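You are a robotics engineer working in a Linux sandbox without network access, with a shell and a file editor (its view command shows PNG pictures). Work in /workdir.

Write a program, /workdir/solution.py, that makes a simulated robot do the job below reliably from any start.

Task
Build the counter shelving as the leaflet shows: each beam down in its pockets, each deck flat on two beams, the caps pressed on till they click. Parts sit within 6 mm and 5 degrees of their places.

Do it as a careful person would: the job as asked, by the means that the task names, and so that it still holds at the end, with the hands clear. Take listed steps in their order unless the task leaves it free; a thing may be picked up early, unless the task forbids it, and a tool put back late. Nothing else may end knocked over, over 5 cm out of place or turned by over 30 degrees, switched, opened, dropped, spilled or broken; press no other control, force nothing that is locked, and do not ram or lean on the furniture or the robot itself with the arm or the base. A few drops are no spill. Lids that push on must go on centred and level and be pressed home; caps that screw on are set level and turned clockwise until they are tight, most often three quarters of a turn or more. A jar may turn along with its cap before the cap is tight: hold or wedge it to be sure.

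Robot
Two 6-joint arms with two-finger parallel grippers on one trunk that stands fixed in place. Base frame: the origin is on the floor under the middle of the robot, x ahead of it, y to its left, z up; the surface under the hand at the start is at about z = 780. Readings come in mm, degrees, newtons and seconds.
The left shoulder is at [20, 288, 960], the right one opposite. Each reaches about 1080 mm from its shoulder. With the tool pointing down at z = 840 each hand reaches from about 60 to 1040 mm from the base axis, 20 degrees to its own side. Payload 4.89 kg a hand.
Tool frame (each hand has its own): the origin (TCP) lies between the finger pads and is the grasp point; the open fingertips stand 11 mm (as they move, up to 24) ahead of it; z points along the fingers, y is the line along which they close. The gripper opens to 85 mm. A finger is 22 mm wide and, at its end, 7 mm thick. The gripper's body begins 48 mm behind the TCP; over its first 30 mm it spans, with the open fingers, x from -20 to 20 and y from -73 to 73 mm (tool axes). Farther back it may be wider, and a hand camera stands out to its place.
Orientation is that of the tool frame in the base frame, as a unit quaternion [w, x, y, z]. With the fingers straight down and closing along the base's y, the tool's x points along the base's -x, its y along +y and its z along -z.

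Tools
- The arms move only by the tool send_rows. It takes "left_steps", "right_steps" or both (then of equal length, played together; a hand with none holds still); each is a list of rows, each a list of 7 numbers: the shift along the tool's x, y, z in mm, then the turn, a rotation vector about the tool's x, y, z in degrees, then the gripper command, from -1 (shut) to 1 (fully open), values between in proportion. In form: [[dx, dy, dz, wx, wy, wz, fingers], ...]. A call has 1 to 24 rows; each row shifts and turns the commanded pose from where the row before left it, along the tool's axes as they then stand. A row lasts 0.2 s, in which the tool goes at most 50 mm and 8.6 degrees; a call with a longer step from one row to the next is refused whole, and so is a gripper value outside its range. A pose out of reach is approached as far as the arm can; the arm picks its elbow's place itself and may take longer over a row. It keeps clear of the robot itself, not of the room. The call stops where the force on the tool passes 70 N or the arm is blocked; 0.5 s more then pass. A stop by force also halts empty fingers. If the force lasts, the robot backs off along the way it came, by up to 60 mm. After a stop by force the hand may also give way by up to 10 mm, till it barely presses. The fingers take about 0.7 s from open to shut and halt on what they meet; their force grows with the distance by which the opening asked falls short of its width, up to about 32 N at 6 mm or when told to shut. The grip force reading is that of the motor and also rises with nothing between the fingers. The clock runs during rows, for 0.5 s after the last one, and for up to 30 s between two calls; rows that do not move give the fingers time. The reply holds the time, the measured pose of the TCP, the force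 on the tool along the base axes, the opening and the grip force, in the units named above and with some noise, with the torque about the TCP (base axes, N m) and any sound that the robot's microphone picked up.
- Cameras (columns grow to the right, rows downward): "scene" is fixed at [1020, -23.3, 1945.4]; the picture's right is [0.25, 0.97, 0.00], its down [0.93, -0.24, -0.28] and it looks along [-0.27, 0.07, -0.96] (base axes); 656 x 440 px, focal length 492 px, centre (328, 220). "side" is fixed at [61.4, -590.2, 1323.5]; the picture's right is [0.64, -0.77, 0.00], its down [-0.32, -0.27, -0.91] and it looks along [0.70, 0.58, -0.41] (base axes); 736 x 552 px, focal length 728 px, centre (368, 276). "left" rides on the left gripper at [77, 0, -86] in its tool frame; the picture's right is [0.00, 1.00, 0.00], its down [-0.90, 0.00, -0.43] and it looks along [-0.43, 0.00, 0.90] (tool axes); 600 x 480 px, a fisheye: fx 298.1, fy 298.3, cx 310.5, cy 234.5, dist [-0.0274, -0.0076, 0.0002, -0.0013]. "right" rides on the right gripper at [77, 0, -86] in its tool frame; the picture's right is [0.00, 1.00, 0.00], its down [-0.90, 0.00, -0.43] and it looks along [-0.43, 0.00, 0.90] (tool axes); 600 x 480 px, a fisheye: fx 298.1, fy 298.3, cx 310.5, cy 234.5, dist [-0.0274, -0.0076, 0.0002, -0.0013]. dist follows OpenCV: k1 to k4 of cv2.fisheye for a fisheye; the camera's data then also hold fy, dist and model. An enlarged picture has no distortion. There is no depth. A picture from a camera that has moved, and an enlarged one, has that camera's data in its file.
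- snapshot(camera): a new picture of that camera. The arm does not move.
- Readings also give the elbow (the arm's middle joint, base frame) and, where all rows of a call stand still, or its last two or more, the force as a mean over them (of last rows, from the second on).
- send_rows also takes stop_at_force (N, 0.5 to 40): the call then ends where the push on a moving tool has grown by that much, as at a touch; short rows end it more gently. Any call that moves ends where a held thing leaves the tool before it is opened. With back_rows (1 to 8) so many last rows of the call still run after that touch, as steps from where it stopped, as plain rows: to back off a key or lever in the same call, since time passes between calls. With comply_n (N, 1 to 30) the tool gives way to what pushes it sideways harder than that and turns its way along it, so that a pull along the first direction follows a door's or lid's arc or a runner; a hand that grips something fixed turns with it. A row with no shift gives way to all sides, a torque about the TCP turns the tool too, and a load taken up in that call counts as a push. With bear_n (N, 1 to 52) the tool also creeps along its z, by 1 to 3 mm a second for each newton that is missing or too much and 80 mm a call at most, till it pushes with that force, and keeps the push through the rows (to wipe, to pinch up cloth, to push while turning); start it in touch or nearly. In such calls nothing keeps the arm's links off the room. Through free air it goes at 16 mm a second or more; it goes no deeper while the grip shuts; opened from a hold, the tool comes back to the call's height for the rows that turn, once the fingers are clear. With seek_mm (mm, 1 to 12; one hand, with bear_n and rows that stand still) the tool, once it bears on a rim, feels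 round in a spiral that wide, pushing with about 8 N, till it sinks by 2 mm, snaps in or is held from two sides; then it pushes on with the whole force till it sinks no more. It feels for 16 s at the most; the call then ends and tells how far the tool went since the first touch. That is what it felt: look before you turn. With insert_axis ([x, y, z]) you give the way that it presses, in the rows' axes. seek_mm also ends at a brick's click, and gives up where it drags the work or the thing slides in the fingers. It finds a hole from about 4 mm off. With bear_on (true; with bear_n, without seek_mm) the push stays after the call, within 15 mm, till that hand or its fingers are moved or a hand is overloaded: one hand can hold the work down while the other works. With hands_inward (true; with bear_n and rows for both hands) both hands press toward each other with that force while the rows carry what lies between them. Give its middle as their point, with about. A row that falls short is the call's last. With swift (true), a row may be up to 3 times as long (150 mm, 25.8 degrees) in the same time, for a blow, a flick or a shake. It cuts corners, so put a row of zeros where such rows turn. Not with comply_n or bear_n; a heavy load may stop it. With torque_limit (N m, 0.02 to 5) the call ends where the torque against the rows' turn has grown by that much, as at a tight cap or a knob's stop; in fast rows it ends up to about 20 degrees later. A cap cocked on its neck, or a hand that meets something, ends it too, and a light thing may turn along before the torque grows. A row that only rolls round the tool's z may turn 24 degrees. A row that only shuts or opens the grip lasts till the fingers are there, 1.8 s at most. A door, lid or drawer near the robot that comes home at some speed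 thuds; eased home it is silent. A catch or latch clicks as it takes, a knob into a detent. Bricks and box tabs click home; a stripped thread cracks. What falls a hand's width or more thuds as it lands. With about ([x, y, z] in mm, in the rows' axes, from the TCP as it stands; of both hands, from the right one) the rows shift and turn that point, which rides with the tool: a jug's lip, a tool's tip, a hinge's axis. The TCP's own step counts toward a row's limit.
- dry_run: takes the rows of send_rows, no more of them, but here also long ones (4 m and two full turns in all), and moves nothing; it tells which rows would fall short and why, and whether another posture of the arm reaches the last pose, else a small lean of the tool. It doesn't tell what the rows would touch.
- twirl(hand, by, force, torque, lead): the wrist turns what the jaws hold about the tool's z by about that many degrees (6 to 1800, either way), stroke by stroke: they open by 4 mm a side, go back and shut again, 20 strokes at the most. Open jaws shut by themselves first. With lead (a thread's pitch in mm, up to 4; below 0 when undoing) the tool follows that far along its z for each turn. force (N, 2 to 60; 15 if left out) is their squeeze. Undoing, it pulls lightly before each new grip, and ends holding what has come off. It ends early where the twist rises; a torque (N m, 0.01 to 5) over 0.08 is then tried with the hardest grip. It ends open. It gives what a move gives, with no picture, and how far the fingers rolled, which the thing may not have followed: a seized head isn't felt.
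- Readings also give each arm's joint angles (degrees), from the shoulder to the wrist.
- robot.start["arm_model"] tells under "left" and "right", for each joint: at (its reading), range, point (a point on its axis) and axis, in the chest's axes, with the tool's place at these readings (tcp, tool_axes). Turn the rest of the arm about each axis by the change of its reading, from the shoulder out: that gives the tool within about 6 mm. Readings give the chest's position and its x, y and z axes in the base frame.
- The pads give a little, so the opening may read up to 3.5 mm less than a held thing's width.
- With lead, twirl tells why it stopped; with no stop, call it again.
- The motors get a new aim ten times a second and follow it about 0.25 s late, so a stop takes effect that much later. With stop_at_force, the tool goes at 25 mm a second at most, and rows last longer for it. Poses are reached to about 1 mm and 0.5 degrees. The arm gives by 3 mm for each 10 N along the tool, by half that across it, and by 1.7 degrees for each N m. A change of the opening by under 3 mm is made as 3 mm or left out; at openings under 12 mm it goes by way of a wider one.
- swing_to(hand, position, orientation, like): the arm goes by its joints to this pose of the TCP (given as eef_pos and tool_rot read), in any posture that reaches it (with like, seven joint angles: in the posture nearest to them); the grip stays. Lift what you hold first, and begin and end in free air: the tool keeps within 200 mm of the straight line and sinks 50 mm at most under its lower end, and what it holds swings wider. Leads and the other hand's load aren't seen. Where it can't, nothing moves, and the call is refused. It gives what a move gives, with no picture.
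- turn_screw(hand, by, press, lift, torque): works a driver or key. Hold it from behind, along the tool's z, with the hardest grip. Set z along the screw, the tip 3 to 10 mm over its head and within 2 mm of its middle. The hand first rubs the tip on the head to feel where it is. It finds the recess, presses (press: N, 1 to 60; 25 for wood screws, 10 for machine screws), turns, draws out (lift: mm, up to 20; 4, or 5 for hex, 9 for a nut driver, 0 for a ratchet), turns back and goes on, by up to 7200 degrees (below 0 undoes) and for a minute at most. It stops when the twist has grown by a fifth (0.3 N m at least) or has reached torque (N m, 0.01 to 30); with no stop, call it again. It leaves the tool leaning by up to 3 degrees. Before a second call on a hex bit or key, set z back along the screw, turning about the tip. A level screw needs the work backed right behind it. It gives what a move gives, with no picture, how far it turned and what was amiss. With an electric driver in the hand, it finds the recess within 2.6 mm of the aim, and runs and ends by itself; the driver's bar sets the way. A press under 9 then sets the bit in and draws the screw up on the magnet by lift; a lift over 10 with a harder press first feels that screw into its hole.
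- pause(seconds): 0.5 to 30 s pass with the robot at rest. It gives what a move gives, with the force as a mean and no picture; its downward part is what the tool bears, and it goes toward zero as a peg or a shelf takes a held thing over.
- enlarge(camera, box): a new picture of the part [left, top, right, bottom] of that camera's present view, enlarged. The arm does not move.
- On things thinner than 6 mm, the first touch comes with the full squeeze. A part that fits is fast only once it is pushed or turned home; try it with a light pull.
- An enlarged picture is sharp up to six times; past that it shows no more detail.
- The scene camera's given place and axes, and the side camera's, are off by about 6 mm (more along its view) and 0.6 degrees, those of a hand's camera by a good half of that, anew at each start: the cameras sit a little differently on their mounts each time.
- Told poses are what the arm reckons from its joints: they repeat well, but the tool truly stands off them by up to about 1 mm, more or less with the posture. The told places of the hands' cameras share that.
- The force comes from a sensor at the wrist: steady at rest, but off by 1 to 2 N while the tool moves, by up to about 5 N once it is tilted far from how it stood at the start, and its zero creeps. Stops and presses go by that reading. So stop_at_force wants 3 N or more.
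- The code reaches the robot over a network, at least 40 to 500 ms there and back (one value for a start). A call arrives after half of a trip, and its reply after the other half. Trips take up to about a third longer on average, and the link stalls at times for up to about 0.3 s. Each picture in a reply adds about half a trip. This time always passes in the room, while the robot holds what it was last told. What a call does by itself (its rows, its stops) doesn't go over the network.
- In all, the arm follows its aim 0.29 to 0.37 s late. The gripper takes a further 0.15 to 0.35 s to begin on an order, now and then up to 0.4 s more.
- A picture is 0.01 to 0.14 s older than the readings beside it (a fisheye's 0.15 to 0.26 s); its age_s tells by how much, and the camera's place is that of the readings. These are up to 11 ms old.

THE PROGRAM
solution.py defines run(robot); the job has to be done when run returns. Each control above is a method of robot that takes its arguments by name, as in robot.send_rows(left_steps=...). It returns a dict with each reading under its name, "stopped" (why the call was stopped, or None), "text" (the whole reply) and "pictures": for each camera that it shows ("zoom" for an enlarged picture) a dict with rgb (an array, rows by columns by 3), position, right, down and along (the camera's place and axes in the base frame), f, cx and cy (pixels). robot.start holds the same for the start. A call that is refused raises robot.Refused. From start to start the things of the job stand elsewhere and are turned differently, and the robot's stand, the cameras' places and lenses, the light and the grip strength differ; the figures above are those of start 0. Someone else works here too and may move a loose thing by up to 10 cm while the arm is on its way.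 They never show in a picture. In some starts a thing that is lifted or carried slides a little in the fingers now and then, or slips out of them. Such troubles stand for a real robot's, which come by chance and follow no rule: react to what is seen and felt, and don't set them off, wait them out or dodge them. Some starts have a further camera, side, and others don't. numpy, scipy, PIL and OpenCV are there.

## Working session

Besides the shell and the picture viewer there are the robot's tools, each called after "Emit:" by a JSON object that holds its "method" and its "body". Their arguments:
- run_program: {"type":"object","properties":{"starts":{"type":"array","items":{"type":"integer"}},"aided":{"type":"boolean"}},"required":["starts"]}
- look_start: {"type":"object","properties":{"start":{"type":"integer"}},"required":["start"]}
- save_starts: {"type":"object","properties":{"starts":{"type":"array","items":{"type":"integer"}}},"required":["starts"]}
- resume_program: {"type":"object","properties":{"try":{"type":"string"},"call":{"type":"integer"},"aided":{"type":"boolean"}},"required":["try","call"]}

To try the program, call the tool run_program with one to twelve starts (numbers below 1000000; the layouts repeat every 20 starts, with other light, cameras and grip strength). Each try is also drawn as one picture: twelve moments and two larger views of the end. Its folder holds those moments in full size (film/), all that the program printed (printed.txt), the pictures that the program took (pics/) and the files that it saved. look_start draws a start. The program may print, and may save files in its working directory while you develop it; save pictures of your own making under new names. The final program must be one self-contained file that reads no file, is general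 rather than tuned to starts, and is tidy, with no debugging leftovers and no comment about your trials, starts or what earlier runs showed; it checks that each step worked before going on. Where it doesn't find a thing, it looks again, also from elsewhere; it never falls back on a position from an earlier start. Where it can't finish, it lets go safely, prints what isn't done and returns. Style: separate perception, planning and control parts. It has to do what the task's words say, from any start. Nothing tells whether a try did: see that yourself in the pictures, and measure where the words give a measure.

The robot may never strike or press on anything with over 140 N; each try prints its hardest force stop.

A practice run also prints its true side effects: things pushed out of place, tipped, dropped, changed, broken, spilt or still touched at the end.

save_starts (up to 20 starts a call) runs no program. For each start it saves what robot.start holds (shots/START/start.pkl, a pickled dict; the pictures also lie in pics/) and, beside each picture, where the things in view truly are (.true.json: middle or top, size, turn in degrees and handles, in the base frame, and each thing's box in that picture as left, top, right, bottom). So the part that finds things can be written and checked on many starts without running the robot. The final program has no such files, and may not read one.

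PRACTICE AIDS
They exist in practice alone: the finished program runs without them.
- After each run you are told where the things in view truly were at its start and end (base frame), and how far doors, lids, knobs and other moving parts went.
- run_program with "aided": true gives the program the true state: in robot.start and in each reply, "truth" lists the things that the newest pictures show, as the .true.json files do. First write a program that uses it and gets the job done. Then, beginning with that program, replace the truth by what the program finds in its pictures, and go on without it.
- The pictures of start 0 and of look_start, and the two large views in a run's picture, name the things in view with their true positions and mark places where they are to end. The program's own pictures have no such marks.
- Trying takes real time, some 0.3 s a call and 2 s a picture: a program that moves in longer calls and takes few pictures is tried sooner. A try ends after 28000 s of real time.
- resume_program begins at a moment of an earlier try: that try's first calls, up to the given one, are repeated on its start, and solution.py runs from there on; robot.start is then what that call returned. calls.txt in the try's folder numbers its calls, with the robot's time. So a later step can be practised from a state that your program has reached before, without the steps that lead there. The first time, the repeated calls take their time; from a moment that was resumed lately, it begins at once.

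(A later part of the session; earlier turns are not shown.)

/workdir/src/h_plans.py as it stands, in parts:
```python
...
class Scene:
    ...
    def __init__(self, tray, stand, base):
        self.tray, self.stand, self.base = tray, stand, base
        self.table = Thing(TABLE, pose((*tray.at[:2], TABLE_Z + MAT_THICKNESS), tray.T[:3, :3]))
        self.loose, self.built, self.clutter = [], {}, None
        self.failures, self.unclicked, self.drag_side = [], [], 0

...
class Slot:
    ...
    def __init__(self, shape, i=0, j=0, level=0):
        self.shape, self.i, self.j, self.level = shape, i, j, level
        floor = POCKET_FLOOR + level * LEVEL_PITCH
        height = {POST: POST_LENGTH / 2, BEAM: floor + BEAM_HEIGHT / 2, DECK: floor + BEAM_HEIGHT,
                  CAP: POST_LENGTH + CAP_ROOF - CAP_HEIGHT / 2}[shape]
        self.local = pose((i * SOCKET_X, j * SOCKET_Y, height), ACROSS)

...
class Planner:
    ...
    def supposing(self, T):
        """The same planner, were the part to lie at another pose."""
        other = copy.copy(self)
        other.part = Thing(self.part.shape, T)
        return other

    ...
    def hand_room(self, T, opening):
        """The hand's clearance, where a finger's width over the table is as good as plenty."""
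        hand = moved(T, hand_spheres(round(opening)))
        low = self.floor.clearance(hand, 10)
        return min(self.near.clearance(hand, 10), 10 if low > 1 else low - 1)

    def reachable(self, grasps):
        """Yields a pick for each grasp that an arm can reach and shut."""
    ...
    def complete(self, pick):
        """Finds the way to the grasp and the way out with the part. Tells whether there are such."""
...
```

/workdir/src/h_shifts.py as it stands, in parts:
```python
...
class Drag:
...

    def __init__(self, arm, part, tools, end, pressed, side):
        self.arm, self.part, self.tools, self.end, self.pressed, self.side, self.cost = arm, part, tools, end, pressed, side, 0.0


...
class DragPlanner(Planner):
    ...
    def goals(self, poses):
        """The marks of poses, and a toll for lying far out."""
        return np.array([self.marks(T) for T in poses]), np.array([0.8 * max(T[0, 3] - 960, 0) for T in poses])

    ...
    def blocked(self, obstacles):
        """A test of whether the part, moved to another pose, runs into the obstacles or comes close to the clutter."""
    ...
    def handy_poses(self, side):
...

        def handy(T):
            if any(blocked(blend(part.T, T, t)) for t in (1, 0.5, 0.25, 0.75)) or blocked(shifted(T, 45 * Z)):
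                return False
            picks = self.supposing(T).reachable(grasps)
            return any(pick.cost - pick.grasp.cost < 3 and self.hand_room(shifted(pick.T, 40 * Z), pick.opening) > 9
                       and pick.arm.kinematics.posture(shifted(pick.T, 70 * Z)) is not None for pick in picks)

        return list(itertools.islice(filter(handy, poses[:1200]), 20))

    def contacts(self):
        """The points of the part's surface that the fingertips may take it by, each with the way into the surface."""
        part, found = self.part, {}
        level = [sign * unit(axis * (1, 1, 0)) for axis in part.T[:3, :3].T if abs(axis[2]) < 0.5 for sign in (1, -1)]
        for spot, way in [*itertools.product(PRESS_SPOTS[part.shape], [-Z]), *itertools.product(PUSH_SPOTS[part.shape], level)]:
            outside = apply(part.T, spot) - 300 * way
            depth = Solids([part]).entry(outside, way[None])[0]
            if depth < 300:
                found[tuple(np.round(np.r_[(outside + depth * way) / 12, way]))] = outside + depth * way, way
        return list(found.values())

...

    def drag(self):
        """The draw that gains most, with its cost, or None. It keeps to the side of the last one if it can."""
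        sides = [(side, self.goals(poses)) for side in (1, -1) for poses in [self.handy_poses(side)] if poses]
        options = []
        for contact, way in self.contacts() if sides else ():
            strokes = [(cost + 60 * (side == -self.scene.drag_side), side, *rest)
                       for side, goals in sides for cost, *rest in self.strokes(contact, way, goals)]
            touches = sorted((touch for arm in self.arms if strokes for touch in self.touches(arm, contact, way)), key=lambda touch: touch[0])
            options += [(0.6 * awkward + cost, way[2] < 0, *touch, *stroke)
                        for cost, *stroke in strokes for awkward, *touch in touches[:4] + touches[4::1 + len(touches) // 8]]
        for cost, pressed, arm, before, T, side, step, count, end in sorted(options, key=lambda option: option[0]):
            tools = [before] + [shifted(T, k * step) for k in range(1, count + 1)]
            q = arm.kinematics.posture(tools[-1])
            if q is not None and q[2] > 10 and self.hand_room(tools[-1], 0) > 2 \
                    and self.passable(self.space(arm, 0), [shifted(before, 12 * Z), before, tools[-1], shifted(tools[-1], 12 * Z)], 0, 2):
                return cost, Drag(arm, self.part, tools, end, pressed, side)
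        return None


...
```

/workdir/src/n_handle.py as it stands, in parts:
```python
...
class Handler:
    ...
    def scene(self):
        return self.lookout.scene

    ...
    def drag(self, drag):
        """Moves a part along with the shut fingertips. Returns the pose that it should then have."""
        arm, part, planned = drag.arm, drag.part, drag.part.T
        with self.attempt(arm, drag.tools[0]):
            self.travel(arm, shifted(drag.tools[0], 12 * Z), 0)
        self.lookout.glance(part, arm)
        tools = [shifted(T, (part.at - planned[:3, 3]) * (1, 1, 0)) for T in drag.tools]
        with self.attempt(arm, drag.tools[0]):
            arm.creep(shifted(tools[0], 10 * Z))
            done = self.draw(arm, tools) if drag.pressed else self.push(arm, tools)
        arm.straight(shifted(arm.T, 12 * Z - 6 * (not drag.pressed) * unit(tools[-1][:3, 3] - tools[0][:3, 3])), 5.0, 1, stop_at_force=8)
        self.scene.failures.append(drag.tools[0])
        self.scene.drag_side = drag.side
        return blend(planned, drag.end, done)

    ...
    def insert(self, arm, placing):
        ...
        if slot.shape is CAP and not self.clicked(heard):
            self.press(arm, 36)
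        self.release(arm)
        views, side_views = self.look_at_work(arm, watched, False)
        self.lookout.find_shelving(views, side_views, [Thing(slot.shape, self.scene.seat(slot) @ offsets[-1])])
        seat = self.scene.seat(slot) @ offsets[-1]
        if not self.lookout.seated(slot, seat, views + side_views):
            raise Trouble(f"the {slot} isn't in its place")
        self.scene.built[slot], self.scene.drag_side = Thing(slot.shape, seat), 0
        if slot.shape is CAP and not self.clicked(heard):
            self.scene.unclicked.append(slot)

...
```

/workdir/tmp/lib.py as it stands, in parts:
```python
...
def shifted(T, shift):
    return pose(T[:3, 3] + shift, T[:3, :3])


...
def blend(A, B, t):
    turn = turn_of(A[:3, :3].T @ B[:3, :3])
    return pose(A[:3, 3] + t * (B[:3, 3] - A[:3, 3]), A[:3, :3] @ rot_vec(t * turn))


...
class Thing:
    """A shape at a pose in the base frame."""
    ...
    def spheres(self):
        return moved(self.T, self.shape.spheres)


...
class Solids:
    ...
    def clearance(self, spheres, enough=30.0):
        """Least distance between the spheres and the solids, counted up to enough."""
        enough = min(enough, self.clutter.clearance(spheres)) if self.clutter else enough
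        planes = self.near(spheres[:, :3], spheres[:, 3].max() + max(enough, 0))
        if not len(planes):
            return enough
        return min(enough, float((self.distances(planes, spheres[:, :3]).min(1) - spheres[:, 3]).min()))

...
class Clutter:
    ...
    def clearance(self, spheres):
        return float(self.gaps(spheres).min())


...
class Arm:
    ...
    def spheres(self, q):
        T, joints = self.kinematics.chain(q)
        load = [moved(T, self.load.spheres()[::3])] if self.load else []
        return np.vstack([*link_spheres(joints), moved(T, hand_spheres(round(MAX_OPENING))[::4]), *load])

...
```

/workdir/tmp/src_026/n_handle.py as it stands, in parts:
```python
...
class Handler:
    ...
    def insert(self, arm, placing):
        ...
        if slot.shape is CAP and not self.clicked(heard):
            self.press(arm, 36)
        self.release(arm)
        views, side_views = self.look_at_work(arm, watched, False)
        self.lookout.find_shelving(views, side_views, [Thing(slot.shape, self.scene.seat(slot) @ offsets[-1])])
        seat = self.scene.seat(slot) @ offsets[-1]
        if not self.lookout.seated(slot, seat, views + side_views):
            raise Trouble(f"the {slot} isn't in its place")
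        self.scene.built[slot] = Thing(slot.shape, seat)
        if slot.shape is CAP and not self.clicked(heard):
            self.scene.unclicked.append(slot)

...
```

```bash
cd /workdir; cat src/m_watch.py src/k_arm.py
```

```text
# ---------------------------------------------------------------- control: keeping the scene up to date

SEAT_SLACK = {POST: np.array([2.0, 2.0, 8.0, 1.0, 1.0, 1.0]), BEAM: np.array([2.0, 2.0, 6.0, 0.3, 4.0, 1.0]),
              DECK: np.array([3.0, 3.0, 5.0, 3.0, 3.0, 2.0]), CAP: np.array([1.0, 1.0, 4.0, 1.0, 1.0, 1.0])}
UNKNOWN_BENCH = Shape("bench", [block((560, 1500), (-1200, 1200), (0, TABLE_Z + 265))])


def box_round(place, reach, height):
    """Two corners of the space over the bench round a place."""
    return np.r_[np.maximum(place - reach, BENCH[0])[:2], TABLE_Z], np.r_[np.minimum(place + reach, BENCH[1])[:2], TABLE_Z + height]


class Lookout:
    """Moves the hands' cameras about and keeps the scene true to what they show."""

    def __init__(self, rig):
        self.rig, self.scene = rig, None

    @property
    def free_arms(self):
        return [arm for arm in self.rig.arms.values() if not arm.load]

    def solids(self):
        return self.scene.solids() if self.scene else Solids([Thing(UNKNOWN_BENCH, np.eye(4)), Thing(TRUNK, np.eye(4))])

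    def overview(self):
        views = []
        for arm in self.free_arms:
            arm.other.park(self.solids())
            for q in overview_postures(arm.space(self.solids()), arm.side):
                if arm.go(q, self.solids()):
                    views.append(self.rig.picture(arm.side, OVERVIEW_CROP))
        return views

    def survey(self):
        """Calibrates the cameras and finds everything on the bench."""
        for arm in self.rig.arms.values():
            arm.straight(shifted(arm.aim, max(TABLE_Z + 370 - arm.aim[2, 3], 0) * Z), 40.0)
        views = self.overview()
        calibrate(views)
        learn_table_tone(views)
        stand = find_stand(views)
        known = [stand] if stand else []
        tray = find_tray(views, known)
        base = tray and find_base(views, known, shifted(tray.T, PLATE_THICKNESS * Z))
        if not base:
            raise Trouble("the base plate wasn't found")
        self.scene = Scene(tray, stand, base)
        self.detect(views)
        self.scene.clutter = Clutter(views, self.scene.things(), tray)
        self.peek(views, POST)

    def detect(self, views, low=BENCH[0], high=BENCH[1] + 63 * Z):
        """Adds to the scene the missing parts that the views show between two corners."""
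        for shape in filter(self.scene.missing, COUNTS):
            found = find_parts(shape, views, self.scene.things(), self.scene.missing(shape), low, high)
            log("found", shape.kind, [(part.at, part.merit) for part in found] if len(found) < 3 else len(found))
            self.scene.loose += found

    def peek(self, views, shape):
        """Looks into the places that the views leave hidden, while a part of this shape is missing."""
        views, done = list(views), np.zeros((1, 3))
        for _ in range(3):
            spots = hidden_places(self.scene, views)
            spots = spots[spatial.distance.cdist(spots, done).min(1) > 100]
            if len(spots) < 4 or not self.scene.missing(shape):
                return
            close = spatial.distance.cdist(spots, spots) < 130
            spots = spots[close[close.sum(1).argmax()]]
            done = np.vstack([done, spots.mean(0)])
            log("peek", done[-1], len(spots))
            views += self.views(self.free_arms, spots, 260.0, 3)
            self.detect(views, *box_round(done[-1], 280, 63))

    def search(self, shape):
        """Looks over the whole bench again."""
        views = self.overview()
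        self.refresh(views)
        self.detect(views)
        self.detect(views, *box_round(self.scene.base.at, 170, 290))
        self.peek(views, shape)

    def view(self, arms, points, distance, earlier=(), subject=None):
        """A picture of some points from the best new side that one of the arms can reach, or None."""
        hiders, options = Solids(self.scene.things(subject)), []
        for arm in arms:
            space = Space(arm.kinematics, self.solids(), arm.parked_other, arm.opening, arm.load)
            found = viewpoints(space, arm.q, points, hiders, distance, new_side([view.eye for view in earlier], subject))
            options += [(cost, arm, q) for cost, q in itertools.islice(found, 3)]
        for _, arm, q in sorted(options, key=lambda option: option[0]):
            arm.other.park(self.solids())
            if arm.go(q, self.solids()):
                return self.rig.picture_of(arm, padded(points, 28))
        return None

    def views(self, arms, points, distance, count, subject=None):
        views = []
        for _ in range(count):
            views += filter(None, [self.view(arms, points, distance, views, subject)])
        return views

    def inspect(self, part, arm, *other_poses):
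        """Looks closely at a loose part. Tells whether it lies about where it was thought to, or at one of the other poses."""
        shape, poses = part.shape, (part.T, *other_poses)
        points = np.vstack([apply(T, shape.spheres[::1 + len(poses) * len(shape.spheres) // 24, :3]) for T in poses])
        views = self.views([arm], points, VIEW_DISTANCE[shape.kind], 2, part)
        others = self.scene.things(part)
        tries = [fit(part, views, others, (3, 1.5, 1), np.full(6, 2.0)), fit(part, views, others)]
        tries = [way_up(tried, views, others) if shape is CAP else tried for tried in tries]
        tries += [fit_part(shape, T, views, others) for T in poses]
        merits = [merit(tried, views, others) - 0.1 * self.scene.floats(tried, part) - 0.015 * min(k, 2) for k, tried in enumerate(tries)]
        log("inspect", shape.kind, part.at, merits, [gap(t.T, part.T) for t in tries])
        if max(merits) < 0.55:
            tries += find_parts(shape, views, others, 1, *box_round(points.mean(0), 200, 63))
            merits += [tried.merit - 0.1 for tried in tries[len(merits):]]
            log("  wider", merits[-1], tries[-1].at)
        if max(merits) > 0.42:
            part.T = tries[int(np.argmax(merits))].T
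            self.refresh(views, part)
            return True
        self.scene.loose.remove(part)
        self.search_near(part.at, views)
        return False

    def refresh(self, views, *without):
        """Fits the loose parts that these views show well, and forgets those that have gone."""
        for part in [part for part in self.scene.loose if not any(part is other for other in without)]:
            others = self.scene.things(part)
            shown = [len(s.edges) for s in sightings_of(part, views, others)]
            if sum(shown) > 0.3 * len(part.shape.edges):
                fitted = fit(part, views, others, slack=np.array([3.0, 3.0, 3.0, 4.0, 4.0, 4.0]))
                if fitted.score > 0.55 and len(shown) > 1:
                    part.T = fitted.T
                elif fitted.score < 0.35 and colour_share(part, views, others) < 0.4:
                    log("gone", part.shape.kind, part.at, fitted.score)
                    self.scene.loose.remove(part)

    def search_near(self, place, views=()):
        """Looks for missing parts within a good hand's length of a place."""
        points = place * (1, 1, 0) + sheet((-150, 150), (-150, 150), 75) + (TABLE_Z + 30) * Z
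        views = [*views, *self.views(self.free_arms, points, 330.0, 3)]
        self.refresh(views)
        self.detect(views, *box_round(place, 260, 63))
        if np.linalg.norm((place - self.scene.base.at)[:2]) < 250:
            self.detect(views, *box_round(self.scene.base.at, 170, 290))

    def glance(self, part, arm):
        """A last look at a part from just before the touch, to see that it is still there."""
        views, others = self.pictures_of(arm, padded(part.spheres()[:, :3], 20)), self.scene.things(part)
        if shown_edges(part, views, others) < 25:
            return
        fitted = fit(part, views, others, (4, 2, 1), np.full(6, 1.5))
        log("glance", fitted.score, fitted.support, fitted.at - part.at, gap(fitted.T, part.T)[1])
        if fitted.score < 0.4:
            raise Trouble(f"a {part.shape.kind} has moved")
        part.T = fitted.T

    def watch(self, arm, tools, points):
        """Sets the other hand's camera beside the way that an arm is about to go. Tells whether it could."""
        helper, solids = arm.other, self.solids()
        postures = filter(lambda q: q is not None, (arm.space(solids).posture(T) for T in tools))
        swept = np.vstack([arm.spheres(q) for q in (arm.q, *postures)]) + (0, 0, 0, 12)
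        hiders = Solids([*self.scene.things(), arm.hand(tools[-1])])
        space = Space(helper.kinematics, solids, swept, helper.width)
        found = viewpoints(space, helper.q, points, hiders, 300.0, along_level(unit(tools[-1][:3, 1] * (1, 1, 0) - 0.01 * X)))
        return any(helper.go(q, solids) for _, q in itertools.islice(found, 3))

    def find_load(self, arm, views):
        """Fits the part in a hand to pictures. Tells whether they agree with where it is then taken to be."""
        held, others = arm.held(), self.scene.things()
        closing = np.abs(arm.load.T[1, :3]) > 0.7
        loose, tight = np.r_[np.where(closing, 1.5, 8.0), np.where(closing, 10.0, 1.0)], np.r_[[1.0] * 3, np.where(closing, 0.05, 0.5)]
        side_on = shown_edges(held, [view for view in views if view.camera is not self.rig.cameras[arm.side]], others) > 20
        well_seen = side_on or held.shape in (POST, DECK)
        sag = unit(arm.T[:3, 1] * arm.T[2, 1] - Z)
        sunk = [Thing(held.shape, shifted(held.T, depth * sag)) for depth in (0, 5, 10)[:3 if well_seen else 1]]
        best = best_fit(sunk, views, others, (4, 3, 1.5, 1), loose if well_seen else tight)
        if best.score < 0.7:
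            slips = [arm.T @ pose((x, 0, z + 12), rot(Y, turn)) @ pose(-12 * Z) @ arm.load.T
                     for turn in both(0, 5, 11, 20, 30) for x, z in ((0, 0), (7, 0), (-7, 0), (0, 7))]
            other = best_fit([Thing(held.shape, T) for T in slips], views, others, (6, 4, 2, 1), loose)
            best = other if other.score > best.score + (0.03 if side_on else 0.25) else best
        log("load", len(views), side_on, best.score, best.support, inv(held.T) @ best.T)
        if best.score > 0.3:
            arm.load.T = inv(arm.T) @ best.T
        return best.score > 0.3 or shown_edges(held, views, others) < 25

    def find_shelving(self, views, side_views=(), hiders=()):
        """Fits the shelving to a hand's pictures, ties the other hand's to it, and finds the lean of each post."""
        scene = self.scene
        others = [*scene.things(*scene.shelving()), *hiders]
        for group in (views, side_views):
            whole = joined(scene.shelving())
            if shown_edges(whole, group, others) < 35:
                log("shelving not in view")
                continue
            whole = fit(whole, group, others, (5, 3, 1.5, 1), np.array([3.0, 3.0, 1.5, 0.2, 0.2, 0.7]))
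            log("shelving", whole.score, whole.support, inv(scene.base.T) @ whole.T)
            if whole.score < 0.35:
                raise Trouble("the shelving isn't where it was")
            if group is views:
                scene.move_shelving(whole.T)
            for view in group:
                view.registration = scene.base.T @ inv(whole.T) @ view.registration
        for slot, post in scene.built.items():
            if slot.shape is POST:
                fitted = fit(post, [*views, *side_views], [*scene.things(post), *hiders], (3, 1.5, 1), np.array([0.7, 0.7, 0.3, 0.3, 0.3, 0.3]))
                if fitted.score > 0.5 and fitted.support > 25:
                    post.T = fitted.T
                log("  post", slot.i, slot.j, fitted.score, fitted.support, apply(inv(scene.base.T) @ post.T, 125 * Z) - apply(slot.local, 125 * Z))

    def seated(self, slot, T, views):
        """Whether a part lies at its seat T, going by these views or, if they leave a doubt, by closer ones."""
        others = self.scene.things(self.scene.built.get(slot))
        for closer in (False, True):
            if closer:
                self.scene.built[slot] = Thing(slot.shape, T)
                views = self.views(self.free_arms, apply(T, WATCHED[slot.shape]), 260.0, 3, self.scene.built[slot])
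                del self.scene.built[slot]
                self.find_shelving(views, hiders=[Thing(slot.shape, T)])
            part = fit(Thing(slot.shape, T), views, others, (5, 3, 1.5, 1), SEAT_SLACK[slot.shape])
            distance, angle = gap(part.T, T)
            log("SEATED", slot, part.score, part.support, inv(T) @ part.T)
            if part.score > 0.45 and distance < 3.5 and angle < 3.5:
                return True
        self.detect(views, *box_round(self.scene.base.at, 170, 290))
        for part in self.scene.loose:
            if part.shape is slot.shape and any(np.all(np.less(gap(part.T @ S, T), (4, 5))) for S in part.shape.symmetries):
                self.scene.loose.remove(part)
                return True
        return False

    def pictures_of(self, arm, *groups):
        """A picture from where the hand stands of each group of points that its camera can see."""
        pictures = (self.rig.picture_of(arm, points) for points in groups)
        return [picture for picture in pictures if picture]


# ---------------------------------------------------------------- control: arms and cameras

class Trouble(Exception):
    """A step didn't go as planned."""


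class Lost(Trouble):
    """A part has left the fingers of a hand."""

    def __init__(self, arm):
        super().__init__(f"a part has slipped out of the {arm.side} hand")
        self.place = arm.T[:3, 3]


class Arm:
    """Turns tool poses into rows, and keeps track of the commanded pose and of what the hand holds."""

    def __init__(self, rig, side):
        self.rig, self.side = rig, side
        self.kinematics = Kinematics(side, rig.robot.start)
        self.aim, self.opening, self.load = self.T, min(self.width, MAX_OPENING), None
        self.grip, self.trail = 0.0, []
        self.shoulder = self.kinematics.base * self.kinematics.flip
        resting = pose((400, 450 if side == "left" else -450, TABLE_Z + 370), np.diag([-1.0, 1.0, -1.0]))
        self.resting = next(q for q in self.kinematics.inverse(resting) if q[4] > 0)

    def reading(self, name):
        return np.array(self.rig.reply[f"{self.side}_{name}"], float)

    @property
    def T(self):
        w, x, y, z = self.reading("tool_rot")
        return pose(self.reading("eef_pos"), Rotation.from_quat([x, y, z, w]).as_matrix())

    @property
    def q(self):
        return self.reading("joint angles")[[0, 1, 3, 4, 5, 6]]

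    @property
    def force(self):
        return self.reading("ft_force")

    @property
    def width(self):
        return float(self.reading("grip_width"))

    @property
    def other(self):
        return self.rig.arms["left" if self.side == "right" else "right"]

    def held(self):
        return Thing(self.load.shape, self.T @ self.load.T)

    def hand(self, T=None):
        return Thing(hand_shape(max(round(self.width), 0)), self.T if T is None else T)

    def sees(self, point):
        """Whether the hand itself leaves its camera a clear line to a point."""
        return not Solids([self.hand()]).hide((self.T @ CAMERA_MOUNT)[:3, 3], point[None])[0]

    def spheres(self, q):
        T, joints = self.kinematics.chain(q)
        load = [moved(T, self.load.spheres()[::3])] if self.load else []
        return np.vstack([*link_spheres(joints), moved(T, hand_spheres(round(MAX_OPENING))[::4]), *load])

    def parked(self):
        return self.spheres(self.resting)

    @property
    def parked_other(self):
        """The other arm once it has made way. It stays over the bench while it holds something."""
        return self.other.spheres(self.other.q) if self.other.load else self.other.parked

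    def space(self, solids):
        return Space(self.kinematics, solids, self.other.spheres(self.other.q), self.width, self.load)

    def back_off(self, solids):
        """Feels its way out of a tight place."""
        door = self.space(solids).exit(self.T)
        if gap(door, self.T)[0] > 1:
            self.reach(door, 5.0, stop_at_force=8)

    def go(self, q, solids):
        """Goes round the solids to a posture, the last stretch by feel if it is tight. Tells whether there was a way."""
        self.back_off(solids)
        space, goal = self.space(solids), self.kinematics.forward(q)
        door = space.exit(goal)
        points = space.path(self.q, q if door is goal else space.posture(door))
        if points:
            self.follow(points)
            if door is not goal:
                self.creep(goal)
        return bool(points)

    def park(self, solids):
        if not self.load and sweep(self.q, self.resting) > 30 and not self.go(self.resting, solids):
            raise Trouble(f"the {self.side} arm has no way back")

    def send(self, poses, **options):
        """Goes through the poses, a row each. Returns why it was stopped, or None."""
        fingers = 2 * self.opening / MAX_OPENING - 1
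        for first in range(0, len(poses), 24):
            chunk = [self.aim, *poses[first:first + 24]]
            steps = [inv(a) @ b for a, b in zip(chunk, chunk[1:])]
            rows = [[*np.round(s[:3, 3], 3).tolist(), *np.round(turn_of(s[:3, :3]), 4).tolist(), fingers] for s in steps]
            stopped = self.rig.call("send_rows", **{self.side + "_steps": rows}, **options)["stopped"]
            self.aim = self.T if stopped else chunk[-1]
            if self.load and self.width < 0.5 * self.grip:
                self.load = None
                raise Lost(self)
            if stopped:
                return stopped
        distance, angle = gap(self.T, self.aim)
        if distance > 3 + 0.7 * np.linalg.norm(self.force) or angle > 2 + 3 * np.linalg.norm(self.reading("wrist_torque")) \
                or not self.kinematics.inverse(self.aim):
            # Where the arm falls short of a pose, later rows count from where it got.
            self.aim = self.T
        return None

    def follow(self, points, speed=45.0, settle=2):
        """Moves through postures, easing in and out. speed is in mm per row."""
        fine = [self.kinematics.forward(a + (b - a) * t) for a, b in zip(points, points[1:])
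                for t in np.linspace(0, 1, 2 + int(sweep(a, b) / 4))[1:]]
        steps = [gap(a, b) for a, b in zip([self.aim] + fine, fine)]
        rows = np.cumsum([max(d / speed, a / min(7.4, speed / 3)) for d, a in steps])
        marks = np.r_[0.5, np.linspace(0.5, rows[-1] - 0.4, 1 + math.ceil(max(rows[-1] - 0.9, 0)))[1:]]
        poses = [fine[min(i, len(fine) - 1)] for i in np.searchsorted(rows, marks)] + [fine[-1]] * (1 + settle)
        self.trail = []
        stopped = self.send(poses)
        if stopped:
            self.rest()
            raise Trouble(f"the {self.side} arm was stopped: {stopped}")
        if gap(self.T, self.aim)[0] > 3:
            self.aim = self.T

    def straight(self, T, speed=20.0, settle=0, **options):
        """Moves the tool along a line. Returns why it was stopped, or None."""
        distance, angle = gap(self.aim, T)
        self.trail.append(self.aim)
        count = max(1, math.ceil(max(distance / speed, angle / min(7.0, speed / 2))))
        return self.send([blend(self.aim, T, (i + 1) / count) for i in range(count)] + [T] * settle, **options)

    def reach(self, T, speed=20.0, settle=2, **options):
        """As straight, but makes up for the offset between the commanded and the measured pose."""
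        return self.straight(pose(T[:3, 3] + self.aim[:3, 3] - self.T[:3, 3], T[:3, :3] @ self.T[:3, :3].T @ self.aim[:3, :3]),
                             speed, settle, **options)

    def creep(self, T, force=6.0, speed=5.0):
        """Reaches a pose by feel, where nothing should be in the way."""
        if self.reach(T, speed, stop_at_force=force):
            self.rest()
            raise Trouble(f"the {self.side} hand met something")

    def retrace(self, mark=0):
        """Goes back along its straight moves, to where it stood when it had made so many of them."""
        for T in self.trail[mark:][::-1]:
            if gap(self.aim, T)[0] > 3:
                self.straight(T, 5.0, stop_at_force=12)
        del self.trail[mark:]

    def rest(self, rows=3):
        self.send([self.aim] * rows)

    def set_opening(self, opening):
        self.opening = float(np.clip(opening, 0, MAX_OPENING))
        self.send([self.aim])


class Rig:
    """The robot's arms and cameras, and its latest readings."""

    def __init__(self, robot):
        self.robot, self.reply, self.sounds = robot, robot.start, []
        self.arms = {side: Arm(self, side) for side in ("right", "left")}
        self.cameras = {name: Camera(p) for name, p in robot.start["pictures"].items()}

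    def call(self, control, **arguments):
        try:
            self.reply = getattr(self.robot, control)(**arguments)
        except self.robot.Refused as refusal:
            raise Trouble(f"{control} was refused: {refusal}") from refusal
        if self.reply.get("heard"):
            self.sounds.append(str(self.reply["heard"]))
        return self.reply

    def picture(self, name, crop):
        zoom = self.robot.enlarge(camera=name, box=crop)["pictures"]["zoom"]
        return View(zoom, self.cameras[name], [arm.hand() for arm in self.arms.values()], self.arms[name].width)

    def picture_of(self, arm, points):
        """An enlarged picture of those points that a hand's camera has in view, or None."""
        camera = self.cameras[arm.side]
        crop = camera.crop(apply(inv(arm.T @ CAMERA_MOUNT @ camera.correction), points))
        return crop and self.picture(arm.side, crop)
```

```bash
cd /workdir; cat tmp/plan1.py tmp/u3.py tmp/dev.py tmp/build.sh; cat tmp/plan0.py
```

```text
from top import *
def simulate(sc,shape,k,count,moves=14):
    msg=f'== {k} {shape.kind}:'; ims=[]
    for it in range(moves):
        if not count: break
        t0=time.time(); parts=[t for t in sc.loose if t.shape is shape]
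        mv=next_move(sc,ARMS,parts) or next_move(sc,ARMS,in_the_way(sc,parts))
        if not mv: msg+=f' STUCK {[say(p) for p in parts]} {time.time()-t0:.0f}s'; ims.append(top(sc,title=f'{k} stuck',S=.3)[0]); break
        if isinstance(mv,Pick):
            pl=Planner(sc,mv.part,ARMS); g=mv.grasp; pc=mv.part.shape is shape and pl.insertion(mv.arm,g)
            if pc:
                msg+=f' direct {mv.arm.side[0]} c{mv.cost:.0f} {time.time()-t0:.0f}s;'
                sc.loose.remove(mv.part); sc.built[pc.slot]=Thing(shape,pc.poses[-1]); sc.drag_side=0; count-=1; continue
            pc=pl.staging(mv.arm,g)
            msg+=f' STAGE {mv.part.shape.kind} c{mv.cost:.0f} {time.time()-t0:.0f}s;'
            mv.part.T=pc.poses[-1]; continue
        dr=mv; z=dr.tools[0][:3,2]
        msg+=f' {"PRESS" if dr.pressed else "PUSH"} {dr.arm.side[0]} n{len(dr.tools)-1} az{math.degrees(math.atan2(z[1],z[0])):.0f} p{math.degrees(math.asin(-z[2])):.0f} {time.time()-t0:.0f}s;'
        im,px=top(sc,[Thing(dr.part.shape,dr.end)],title=f'{k} {"press" if dr.pressed else "push"}',S=.3); a,b,c=px([apply(dr.tools[0],22*Z),apply(dr.tools[-1],22*Z),apply(dr.tools[0],-120*Z)])
        cv2.line(im,tuple(a),tuple(b),(0,0,255),2,cv2.LINE_AA,4); cv2.line(im,tuple(a),tuple(c),(0,200,255),2,cv2.LINE_AA,4); ims.append(im)
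        dr.part.T=dr.end; sc.drag_side=dr.side
    return msg,ims
def job(k): return simulate(scene_of(k),POST,k,4)
if __name__=='__main__':
    from multiprocessing import Pool
    cv2.setNumThreads(1); ims=[]
    for m,i in Pool(2).imap(job,[int(a) for a in sys.argv[1:]] or [k for k in KS if k!=14]): print(m,flush=True); ims+=i
    cv2.imwrite('m1.png',grid(ims,4))
from plan1 import *
k=16; sc=scene_of(k)
posts=sorted([t for t in sc.loose if t.shape is POST],key=lambda t:t.at[0]); print([say(p) for p in posts],sc.tray.at)
for p in posts[:-1]: sc.loose.remove(p)
p=posts[-1]; ims=[]
for it in range(4):
    pl=DragPlanner(sc,p,ARMS); t0=time.time()
    H=pl.handy_poses(-1); t1=time.time()
    g=pl.goals(H)
    print(say(p),'rem',round(pl.remaining(p.T,g)),f'{t1-t0:.1f}s',[say(Thing(POST,T))[:-10] for T in H[:5]], 'removal ok',[bool(pl.supposing(T).removal(grasps_of(POST))) for T in H[:3]])
    c,dr=pl.drag(); print('   ->',round(pl.remaining(dr.end,g)))
    ims.append(top(sc,[Thing(POST,T) for T in H[:4]],S=.45,yw=1500)[0]); p.T=dr.end; sc.drag_side=dr.side
cv2.imwrite('m1.png',grid(ims,2))


import pickle, os, time
LOG = []
def _fmt(v):
    if isinstance(v, np.ndarray) and v.ndim == 0: v = float(v)
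    if isinstance(v, np.ndarray) and v.shape == (4, 4): return _fmt(np.r_[v[:3, 3], turn_of(v[:3, :3])])
    if isinstance(v, (np.ndarray, list, tuple)): return '[' + ' '.join(_fmt(x) for x in v) + ']'
    if isinstance(v, (float, np.floating)): return f'{v:.2f}' if abs(v) < 10 else f'{v:.1f}'
    return str(v)
RIG = []
def log(*a):
    with open('log.txt', 'a') as f:
        f.write((f'c{RIG[0].ncall} p{RIG[0].npic} t{RIG[0].reply["time_s"]:.0f} ' if RIG else '') + ' '.join(_fmt(x) for x in a) + '\n')
_init, _call, _pic = Rig.__init__, Rig.call, Rig.picture
def _i(s, robot):
    s.ncall = s.npic = 0
    _init(s, robot); RIG[:] = [s]
def _c(s, control, **k):
    s.ncall += 1; r = _call(s, control, **k)
    extra = [l[:130] for l in r['text'].split('\n') if not l.startswith(('time_s', 'left', 'right', 'chest')) and 'as much as was asked' not in l]
    if extra: log('   reply', extra, [k for k in r if not k.startswith(('time_s', 'left', 'right', 'chest', 'stopped', 'text', 'pictures'))])
    return r
def _p(s, name, crop):
    s.ncall += 1; s.npic += 1; v = _pic(s, name, crop)
    pickle.dump((name, v.opening, [b.T for b in v.blockers], [a.width for a in s.arms.values()], JOB and JOB[0].scene and brief(JOB[0])), open(f'v{s.npic:03d}.pkl', 'wb'))
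    return v
JOB = []
def brief(job):
    sc = job.scene
    return {'things': [t and (t.shape.kind, t.T) for t in [sc.tray, sc.stand, sc.base] + sc.loose], 'built': [((s.shape.kind, s.i, s.j, s.level), t.T) for s, t in sc.built.items()],
            'held': [(a.load.shape.kind, a.held().T) for a in job.arms if a.load]}
_jinit = Job.__init__
def _j(s, rig): _jinit(s, rig); JOB[:] = [s]
Job.__init__ = _j
Rig.__init__, Rig.call, Rig.picture = _i, _c, _p
SHAPES = {s.kind: s for s in (POST, BEAM, DECK, CAP, BASE, TRAY, STAND)}
def dump(rig, scene, name='state.pkl', clutter=False):
    pickle.dump({'cams': {n: (c.correction, c.table_tone) for n, c in rig.cameras.items()},
                 'things': [t and (t.shape.kind, t.T) for t in [scene.tray, scene.stand, scene.base] + scene.loose],
                 'built': [((s.shape.kind, s.i, s.j, s.level), t.T) for s, t in scene.built.items()],
                 'clutter': scene.clutter.distance.astype(np.float16) if clutter else None}, open(name, 'wb'))
def restore(rig, name, first=None):
    d = pickle.load(open(name, 'rb'))
    for n, (c, t) in d['cams'].items():
        if rig and n in rig.cameras: rig.cameras[n].correction, rig.cameras[n].table_tone = c, t
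    th = [t and Thing(SHAPES[t[0]], t[1]) for t in d['things']]
    sc = Scene(*th[:3]); sc.loose = th[3:]
    for t in sc.loose:
        if t.shape is BEAM and t.T[2, 2] < -0.7: pass
    sc.clutter = Clutter.__new__(Clutter)
    sc.clutter.distance = (pickle.load(open(first, 'rb')) if first else d)['clutter'].astype(np.float32)
    sc.built = {Slot(SHAPES[k], i, j, l): Thing(SHAPES[k], T) for (k, i, j, l), T in d['built']}
    for t in sc.things(): t.T = pose(t.at, Rotation.from_matrix(t.T[:3, :3]).as_matrix())
    return sc
def resumed(robot, name):
    import json
    first = pickle.load(open('/workdir/shots/0/start.pkl', 'rb')); d = '/workdir/runs/' + name + '/pics/000_'; d = d if os.path.exists(d + 'left.json') else sorted(__import__('glob').glob('/workdir/runs/*_' + name.split('_')[1] + '/pics/000_left.json'))[-1][:-9]
    st = dict(robot.pause(seconds=0.5)); st['arm_model'] = robot.start.get('arm_model', first['arm_model'])
    st['pictures'] = {n: dict(json.load(open(d + n + '.json')), rgb=cv2.imread(d + n + '.png')) for n in ('left', 'right', 'scene')}
    robot.start = st
    return Rig(robot)
def checkpoint(job):
    if not job.scene or any(a.load for a in job.arms): return
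    n = len(job.scene.built); dump(job.rig, job.scene, f'state_c{job.rig.ncall}.pkl', True); log('CHECKPOINT built', n, 'real', round(time.time() - T0), 'cpu', round(time.process_time()), 'MB', __import__('resource').getrusage(0).ru_maxrss // 1024)
T0 = time.time()
def resume_job(robot, name, call):
    job = Job(resumed(robot, name)); job.lookout.scene = restore(job.rig, f'/workdir/runs/{name}/state_c{call}.pkl'); job.rig.ncall = call + 1; return job
#!/bin/bash
# usage: build.sh extra.py ...   (concatenates src + extras into solution.py)
cd /workdir; cat src/*.py "$@" > solution.py; python3 -m py_compile solution.py
from data import *
from t13 import SH
START=pickle.load(open('/workdir/shots/0/start.pkl','rb'))
class A:
    def __init__(s,side):
        s.side=side; s.kinematics=Kinematics(side,START); s.shoulder=s.kinematics.base*s.kinematics.flip
    def parked(s):
        T=pose((400,-450*s.kinematics.flip[1],1150),np.diag([-1.,1,-1])); q=next(q for q in s.kinematics.inverse(T) if q[4]>14)
        return np.vstack([*link_spheres(s.kinematics.chain(q)[1]),moved(T,hand_spheres(85))[::4]])
ARMS=[A('right'),A('left')]
ARMS[0].parked_other,ARMS[1].parked_other=ARMS[1].parked(),ARMS[0].parked()
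def scene_of(k):
    f=f'cal/c{k}.pkl'
    W=[Thing(SH[a],T,s) for a,T,s in pickle.load(open(f'cal/w{k}.pkl','rb'))]
    W=[t for t in W if t.at[0]>560]
    if not os.path.exists(f):
        views,truth,cams=load(k); learn_table_tone(views); pickle.dump((Clutter(views,W,W[1]),truth),open(f,'wb'))
    sc=Scene(W[1],W[0],W[2]); sc.loose=W[3:]; sc.clutter,truth=pickle.load(open(f,'rb'))
    for x in truth:
        if 'ving post' in x['name'] and min(np.linalg.norm(t.at-x['centre']) for t in sc.loose)>20:
            sc.loose.append(Thing(POST,pose(x['centre'],rot(Z,x['yaw']+90)@LYING_POST)))
    return sc
def say(t):
    R=t.T[:3,:3]; return f'{t.at.round().astype(int)} az{math.degrees(math.atan2(R[1,2],R[0,2])):.0f} el{math.degrees(math.asin(R[2,2])):.0f} roll{math.degrees(math.asin(min(1,abs(R[2,0])))):.0f}'
def job(k):
    sc=scene_of(k); msg=f'== {k} stand pitch {turn_of(sc.stand.T[:3,:3])[1]:.0f} y{sc.stand.at[1]:.0f}\n'; slots=leaflet()[0]
    while slots:
        opts=[]; t0=time.time()
        for p in [t for t in sc.loose if t.shape is POST]:
            pl=Planner(sc,p); d=pl.direct(pl.picks(ARMS,grasps_of(POST)),slots)
            if d: opts.append(d)
        if not opts: break
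        pick,pc=min(opts,key=lambda d:d[0].cost+d[1].cost); g=pick.grasp
        msg+=f'  {say(pick.part)} {pick.arm.side} w{g.width} z{g.spot[2]:.0f} tilt{math.degrees(math.asin(-g.T[2,2])):.0f} -> {pc.slot} cost {pick.cost:.0f}+{pc.cost:.0f} lifts{len(pick.lifts)} {time.time()-t0:.0f}s\n'
        sc.loose.remove(pick.part); slots.remove(pc.slot); sc.built[pc.slot]=Thing(POST,pc.poses[-1])
    for p in [t for t in sc.loose if t.shape is POST]:
        t0=time.time(); pl=Planner(sc,p); a=pl.picks(ARMS,grasps_of(POST)); b=pl.picks(ARMS,skew_grasps_of(POST))
        msg+=f'  LEFT {say(p)} picks {len(a)} ok {sum(pl.complete(x) for x in a[:8])} skew {len(b)} ok {sum(pl.complete(x) for x in b[:8])} {time.time()-t0:.0f}s\n'
    return msg
if __name__=='__main__':
    from multiprocessing import Pool
    cv2.setNumThreads(1); t0=time.time(); print([len(grasps_of(s)) for s in(POST,BEAM,DECK,CAP)],len(skew_grasps_of(POST)),time.time()-t0)
    for m in Pool(2).imap(job,[int(a) for a in sys.argv[1:]] or [k for k in KS if k!=14]): print(m,end='',flush=True)
```

```bash
cd /workdir; python3 - <<'EOF'
import re
p='src/h_shifts.py'; s=open(p).read()
s=s.replace('''    def __init__(self, arm, part, tools, end, pressed, side):
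        self.arm, self.part, self.tools, self.end, self.pressed, self.side, self.cost = arm, part, tools, end, pressed, side, 0.0''','''    def __init__(self, arm, part, tools, end, pressed, goals):
        self.arm, self.part, self.tools, self.end, self.pressed, self.goals, self.cost = arm, part, tools, end, pressed, goals, 0.0''')
old=s[s.index('        def handy(T):'):s.index('    def contacts(self):')]
new='''        def handy(T):
            if any(blocked(blend(part.T, T, t)) for t in (1, 0.5, 0.25, 0.75)) or blocked(shifted(T, 45 * Z)):
                return False
            if self.fixed.clearance(Thing(part.shape, T).spheres() + (0, 0, 5, 0), 3) < 2:
                return False
            there = self.supposing(T)
            easy = (pick for pick in there.reachable(grasps) if pick.cost - pick.grasp.cost < 3 and self.hand_room(shifted(pick.T, 40 * Z), pick.opening) > 9)
            return any(there.complete(pick) and len(pick.lifts) < 3 for pick in itertools.islice(easy, 3))

        return list(itertools.islice(filter(handy, poses[:1200]), 12))

'''
s=s.replace(old,new)
old=s[s.index('    def drag(self):\n        """The draw that gains'):s.index('        for cost, pressed, arm, before, T, side')]
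new='''    def drag(self):
        """The draw that gains most, with its cost, or None. It keeps to the goals of the last one while that gains."""
        earlier = self.scene.drag_goals.get(self.part)
        return earlier and self.drag_toward([earlier]) or self.drag_toward([self.goals(poses) for poses in map(self.handy_poses, (1, -1)) if poses])

    def drag_toward(self, choices):
        options = []
        for contact, way in self.contacts() if choices else ():
            strokes = [(cost, goals, *rest) for goals in choices for cost, *rest in self.strokes(contact, way, goals)]
            touches = sorted((touch for arm in self.arms if strokes for touch in self.touches(arm, contact, way)), key=lambda touch: touch[0])
            options += [(0.6 * awkward + cost, way[2] < 0, *touch, *stroke)
                        for cost, *stroke in strokes for awkward, *touch in touches[:4] + touches[4::1 + len(touches) // 8]]
'''
s=s.replace(old,new)
s=s.replace('for cost, pressed, arm, before, T, side, step','for cost, pressed, arm, before, T, goals, step').replace('tools, end, pressed, side)','tools, end, pressed, goals)')
open(p,'w').write(s)
p='src/h_plans.py'; s=open(p).read()
s=s.replace("self.failures, self.unclicked, self.drag_side = [], [], 0","self.failures, self.unclicked, self.drag_goals = [], [], {}")
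open(p,'w').write(s)
p='src/n_handle.py'; s=open(p).read()
s=s.replace("self.scene.drag_side = drag.side","self.scene.drag_goals[part] = drag.goals")
s=s.replace("self.scene.built[slot], self.scene.drag_side = Thing(slot.shape, seat), 0","self.scene.built[slot] = Thing(slot.shape, seat)")
open(p,'w').write(s)
p='tmp/plan1.py'; s=open(p).read()
s=s.replace("sc.drag_side=0; ","").replace("sc.drag_side=dr.side","sc.drag_goals[dr.part]=dr.goals")
open(p,'w').write(s)
p='tmp/u3.py'; s=open(p).read()
s=s.replace("sc.drag_side=dr.side","sc.drag_goals[p]=dr.goals")
open(p,'w').write(s)
EOF
grep -n drag_side -r src tmp/*.py; cat tmp/lib.sh; head -20 tmp/data.py; cd tmp; export OMP_NUM_THREADS=1; bash lib.sh; time python3 plan1.py 16 4
```

```text
tmp/lib.py:1281:        self.failures, self.unclicked, self.drag_side = [], [], 0
tmp/lib.py:1794:            strokes = [(cost + 60 * (side == -self.scene.drag_side), side, *rest)
tmp/lib.py:2464:        self.scene.drag_side = drag.side
tmp/lib.py:2589:        self.scene.built[slot], self.scene.drag_side = Thing(slot.shape, seat), 0
#!/bin/bash
# builds tmp/lib.py (all sources) for offline tests without touching solution.py
cd /workdir; cat src/*.py tmp/dev.py > tmp/lib.$$.tmp; echo 'def log(*a): VERBOSE and print("   ",*[_fmt(x) for x in a])
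VERBOSE=[]' >> tmp/lib.$$.tmp; mv tmp/lib.$$.tmp tmp/lib.py
import os,sys,glob,json,pickle,time
os.system('/workdir/tmp/lib.sh'); sys.path.insert(0,'/workdir/tmp')
from lib import *
from mont import mont
np.set_printoptions(precision=2,suppress=True,linewidth=170)
def folder(k): return sorted(glob.glob(f'/workdir/runs/0[01][09]_start{k}/survey.pkl'))[-1][:-11]
def pic(f):
    p=json.load(open(f.replace('.png','.json'))); p['rgb']=cv2.imread(f)[:,:,::-1].copy(); return p
KS=list(range(20))
def load(k,cal=True):
    d=folder(k)
    cams={n:Camera(pic(f'{d}/pics/000_{n}.png')) for n in('right','left')}
    meta=pickle.load(open(d+'/survey.pkl','rb'))
    views=[View(pic(f),cams[s],[Thing(hand_shape(85),T) for T in Ts],o) for f,(s,o,Ts) in zip(sorted(glob.glob(d+'/pics/*zoom.png')),meta)]
    truth={}
    for t in pickle.load(open(d+'/truth.pkl','rb')):
        for x in t or []: truth[(x['name'],tuple(x['centre']))]=x
    if cal:
        f=f'/workdir/tmp/cal/{k}.pkl'
        if not os.path.exists(f):
== 16 post: direct r c3 3s; direct l c27 1s; STAGE post c79 9s; direct r c20 1s; PRESS r n14 az14 p38 11s; direct r c12 0s;
== 4 post: direct r c8 2s; direct l c10 1s; direct r c83 2s; PRESS r n3 az83 p38 15s; PUSH r n2 az32 p38 1s; PUSH r n3 az49 p38 11s; PRESS r n7 az69 p38 6s; STAGE post c56 2s; direct r c8 0s;
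real	0m41.180s
user	1m4.565s
sys	0m0.602s
```

```bash
cd /workdir/tmp; export OMP_NUM_THREADS=1; time python3 plan1.py 2>&1 | cut -c1-420
```

```text
== 0 post: direct r c8 2s; direct r c78 4s; direct r c77 2s; PRESS r n13 az36 p38 17s; PUSH r n7 az52 p38 5s; PUSH r n5 az-4 p38 2s; STAGE post c54 2s; direct r c8 0s;
== 1 post: direct r c10 3s; STAGE post c65 10s; direct r c3 1s; PRESS r n3 az76 p38 14s; STAGE post c95 4s; direct l c14 2s; PRESS r n12 az13 p52 4s; STAGE post c86 2s; direct r c8 0s;
== 2 post: direct r c4 3s; direct r c13 2s; direct r c6 0s; PRESS r n14 az29 p52 6s; direct r c15 1s;
== 3 post: direct r c4 1s; direct r c12 1s; PRESS r n14 az-37 p52 23s; direct r c94 2s; PRESS r n12 az-19 p52 10s; direct r c79 1s;
== 4 post: direct r c8 1s; direct l c10 1s; direct r c83 1s; PRESS r n3 az83 p38 15s; PUSH r n2 az32 p38 1s; PUSH r n3 az49 p38 10s; PRESS r n7 az69 p38 6s; STAGE post c56 2s; direct r c8 0s;
== 5 post: direct r c7 4s; direct r c25 3s; STAGE post c78 9s; direct r c8 0s; direct r c80 1s;
== 6 post: direct r c3 3s; direct r c13 2s; direct r c10 0s; direct r c93 1s;
== 7 post: direct r c11 1s; STAGE post c54 4s; direct r c12 1s; PRESS r n10 az-10 p52 11s; STAGE post c53 3s; direct r c20 1s; STUCK ['[1010   46  787] az-117 el0 roll0'] 5s
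== 8 post: direct r c31 12s; direct r c74 19s; direct r c79 3s; PRESS r n4 az18 p38 13s; PRESS r n5 az53 p38 5s; PRESS r n9 az14 p38 3s; STAGE post c54 2s; direct r c8 0s;
== 9 post: direct r c10 2s; direct l c13 1s; direct r c6 1s; PRESS r n14 az33 p38 13s; direct r c79 1s;
== 10 post: direct r c6 2s; direct r c8 1s; PRESS r n14 az59 p38 32s; direct r c89 6s; PRESS r n14 az6 p52 11s; direct r c22 0s;
== 11 post: direct r c7 2s; direct r c16 2s; direct l c52 4s; PRESS r n13 az-3 p38 13s; STAGE post c77 2s; direct r c8 0s;
== 12 post: direct r c15 12s; direct r c46 11s; direct r c51 17s; STAGE post c82 3s; direct r c4 1s;
== 13 post: direct r c14 2s; direct l c16 1s; direct r c53 2s; PRESS r n14 az13 p38 8s; PUSH r n6 az30 p38 4s; PUSH r n5 az-27 p52 3s; direct r c11 0s;
== 15 post: direct r c3 2s; direct r c10 1s; direct r c13 0s; PRESS r n12 az53 p52 8s; direct r c79 1s;
== 16 post: direct r c3 2s; direct l c27 1s; STAGE post c79 7s; direct r c20 1s; PRESS r n14 az14 p38 10s; direct r c12 0s;
== 17 post: direct r c46 2s; STAGE post c78 4s; direct r c8 0s; PRESS r n13 az87 p52 31s; STAGE post c53 2s; direct r c8 0s; PRESS r n10 az57 p38 14s; PRESS r n11 az16 p38 6s; STAGE post c85 2s; direct r c9 0s;
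== 18 post: direct r c14 16s; direct r c14 14s; direct r c40 9s; STAGE post c74 11s; direct r c7 0s;
== 19 post: direct r c4 5s; direct r c8 3s; direct r c18 1s; STUCK ['[976  20 787] az-84 el0 roll0'] 4s
real	5m0.940s
user	9m46.970s
sys	0m0.747s
```

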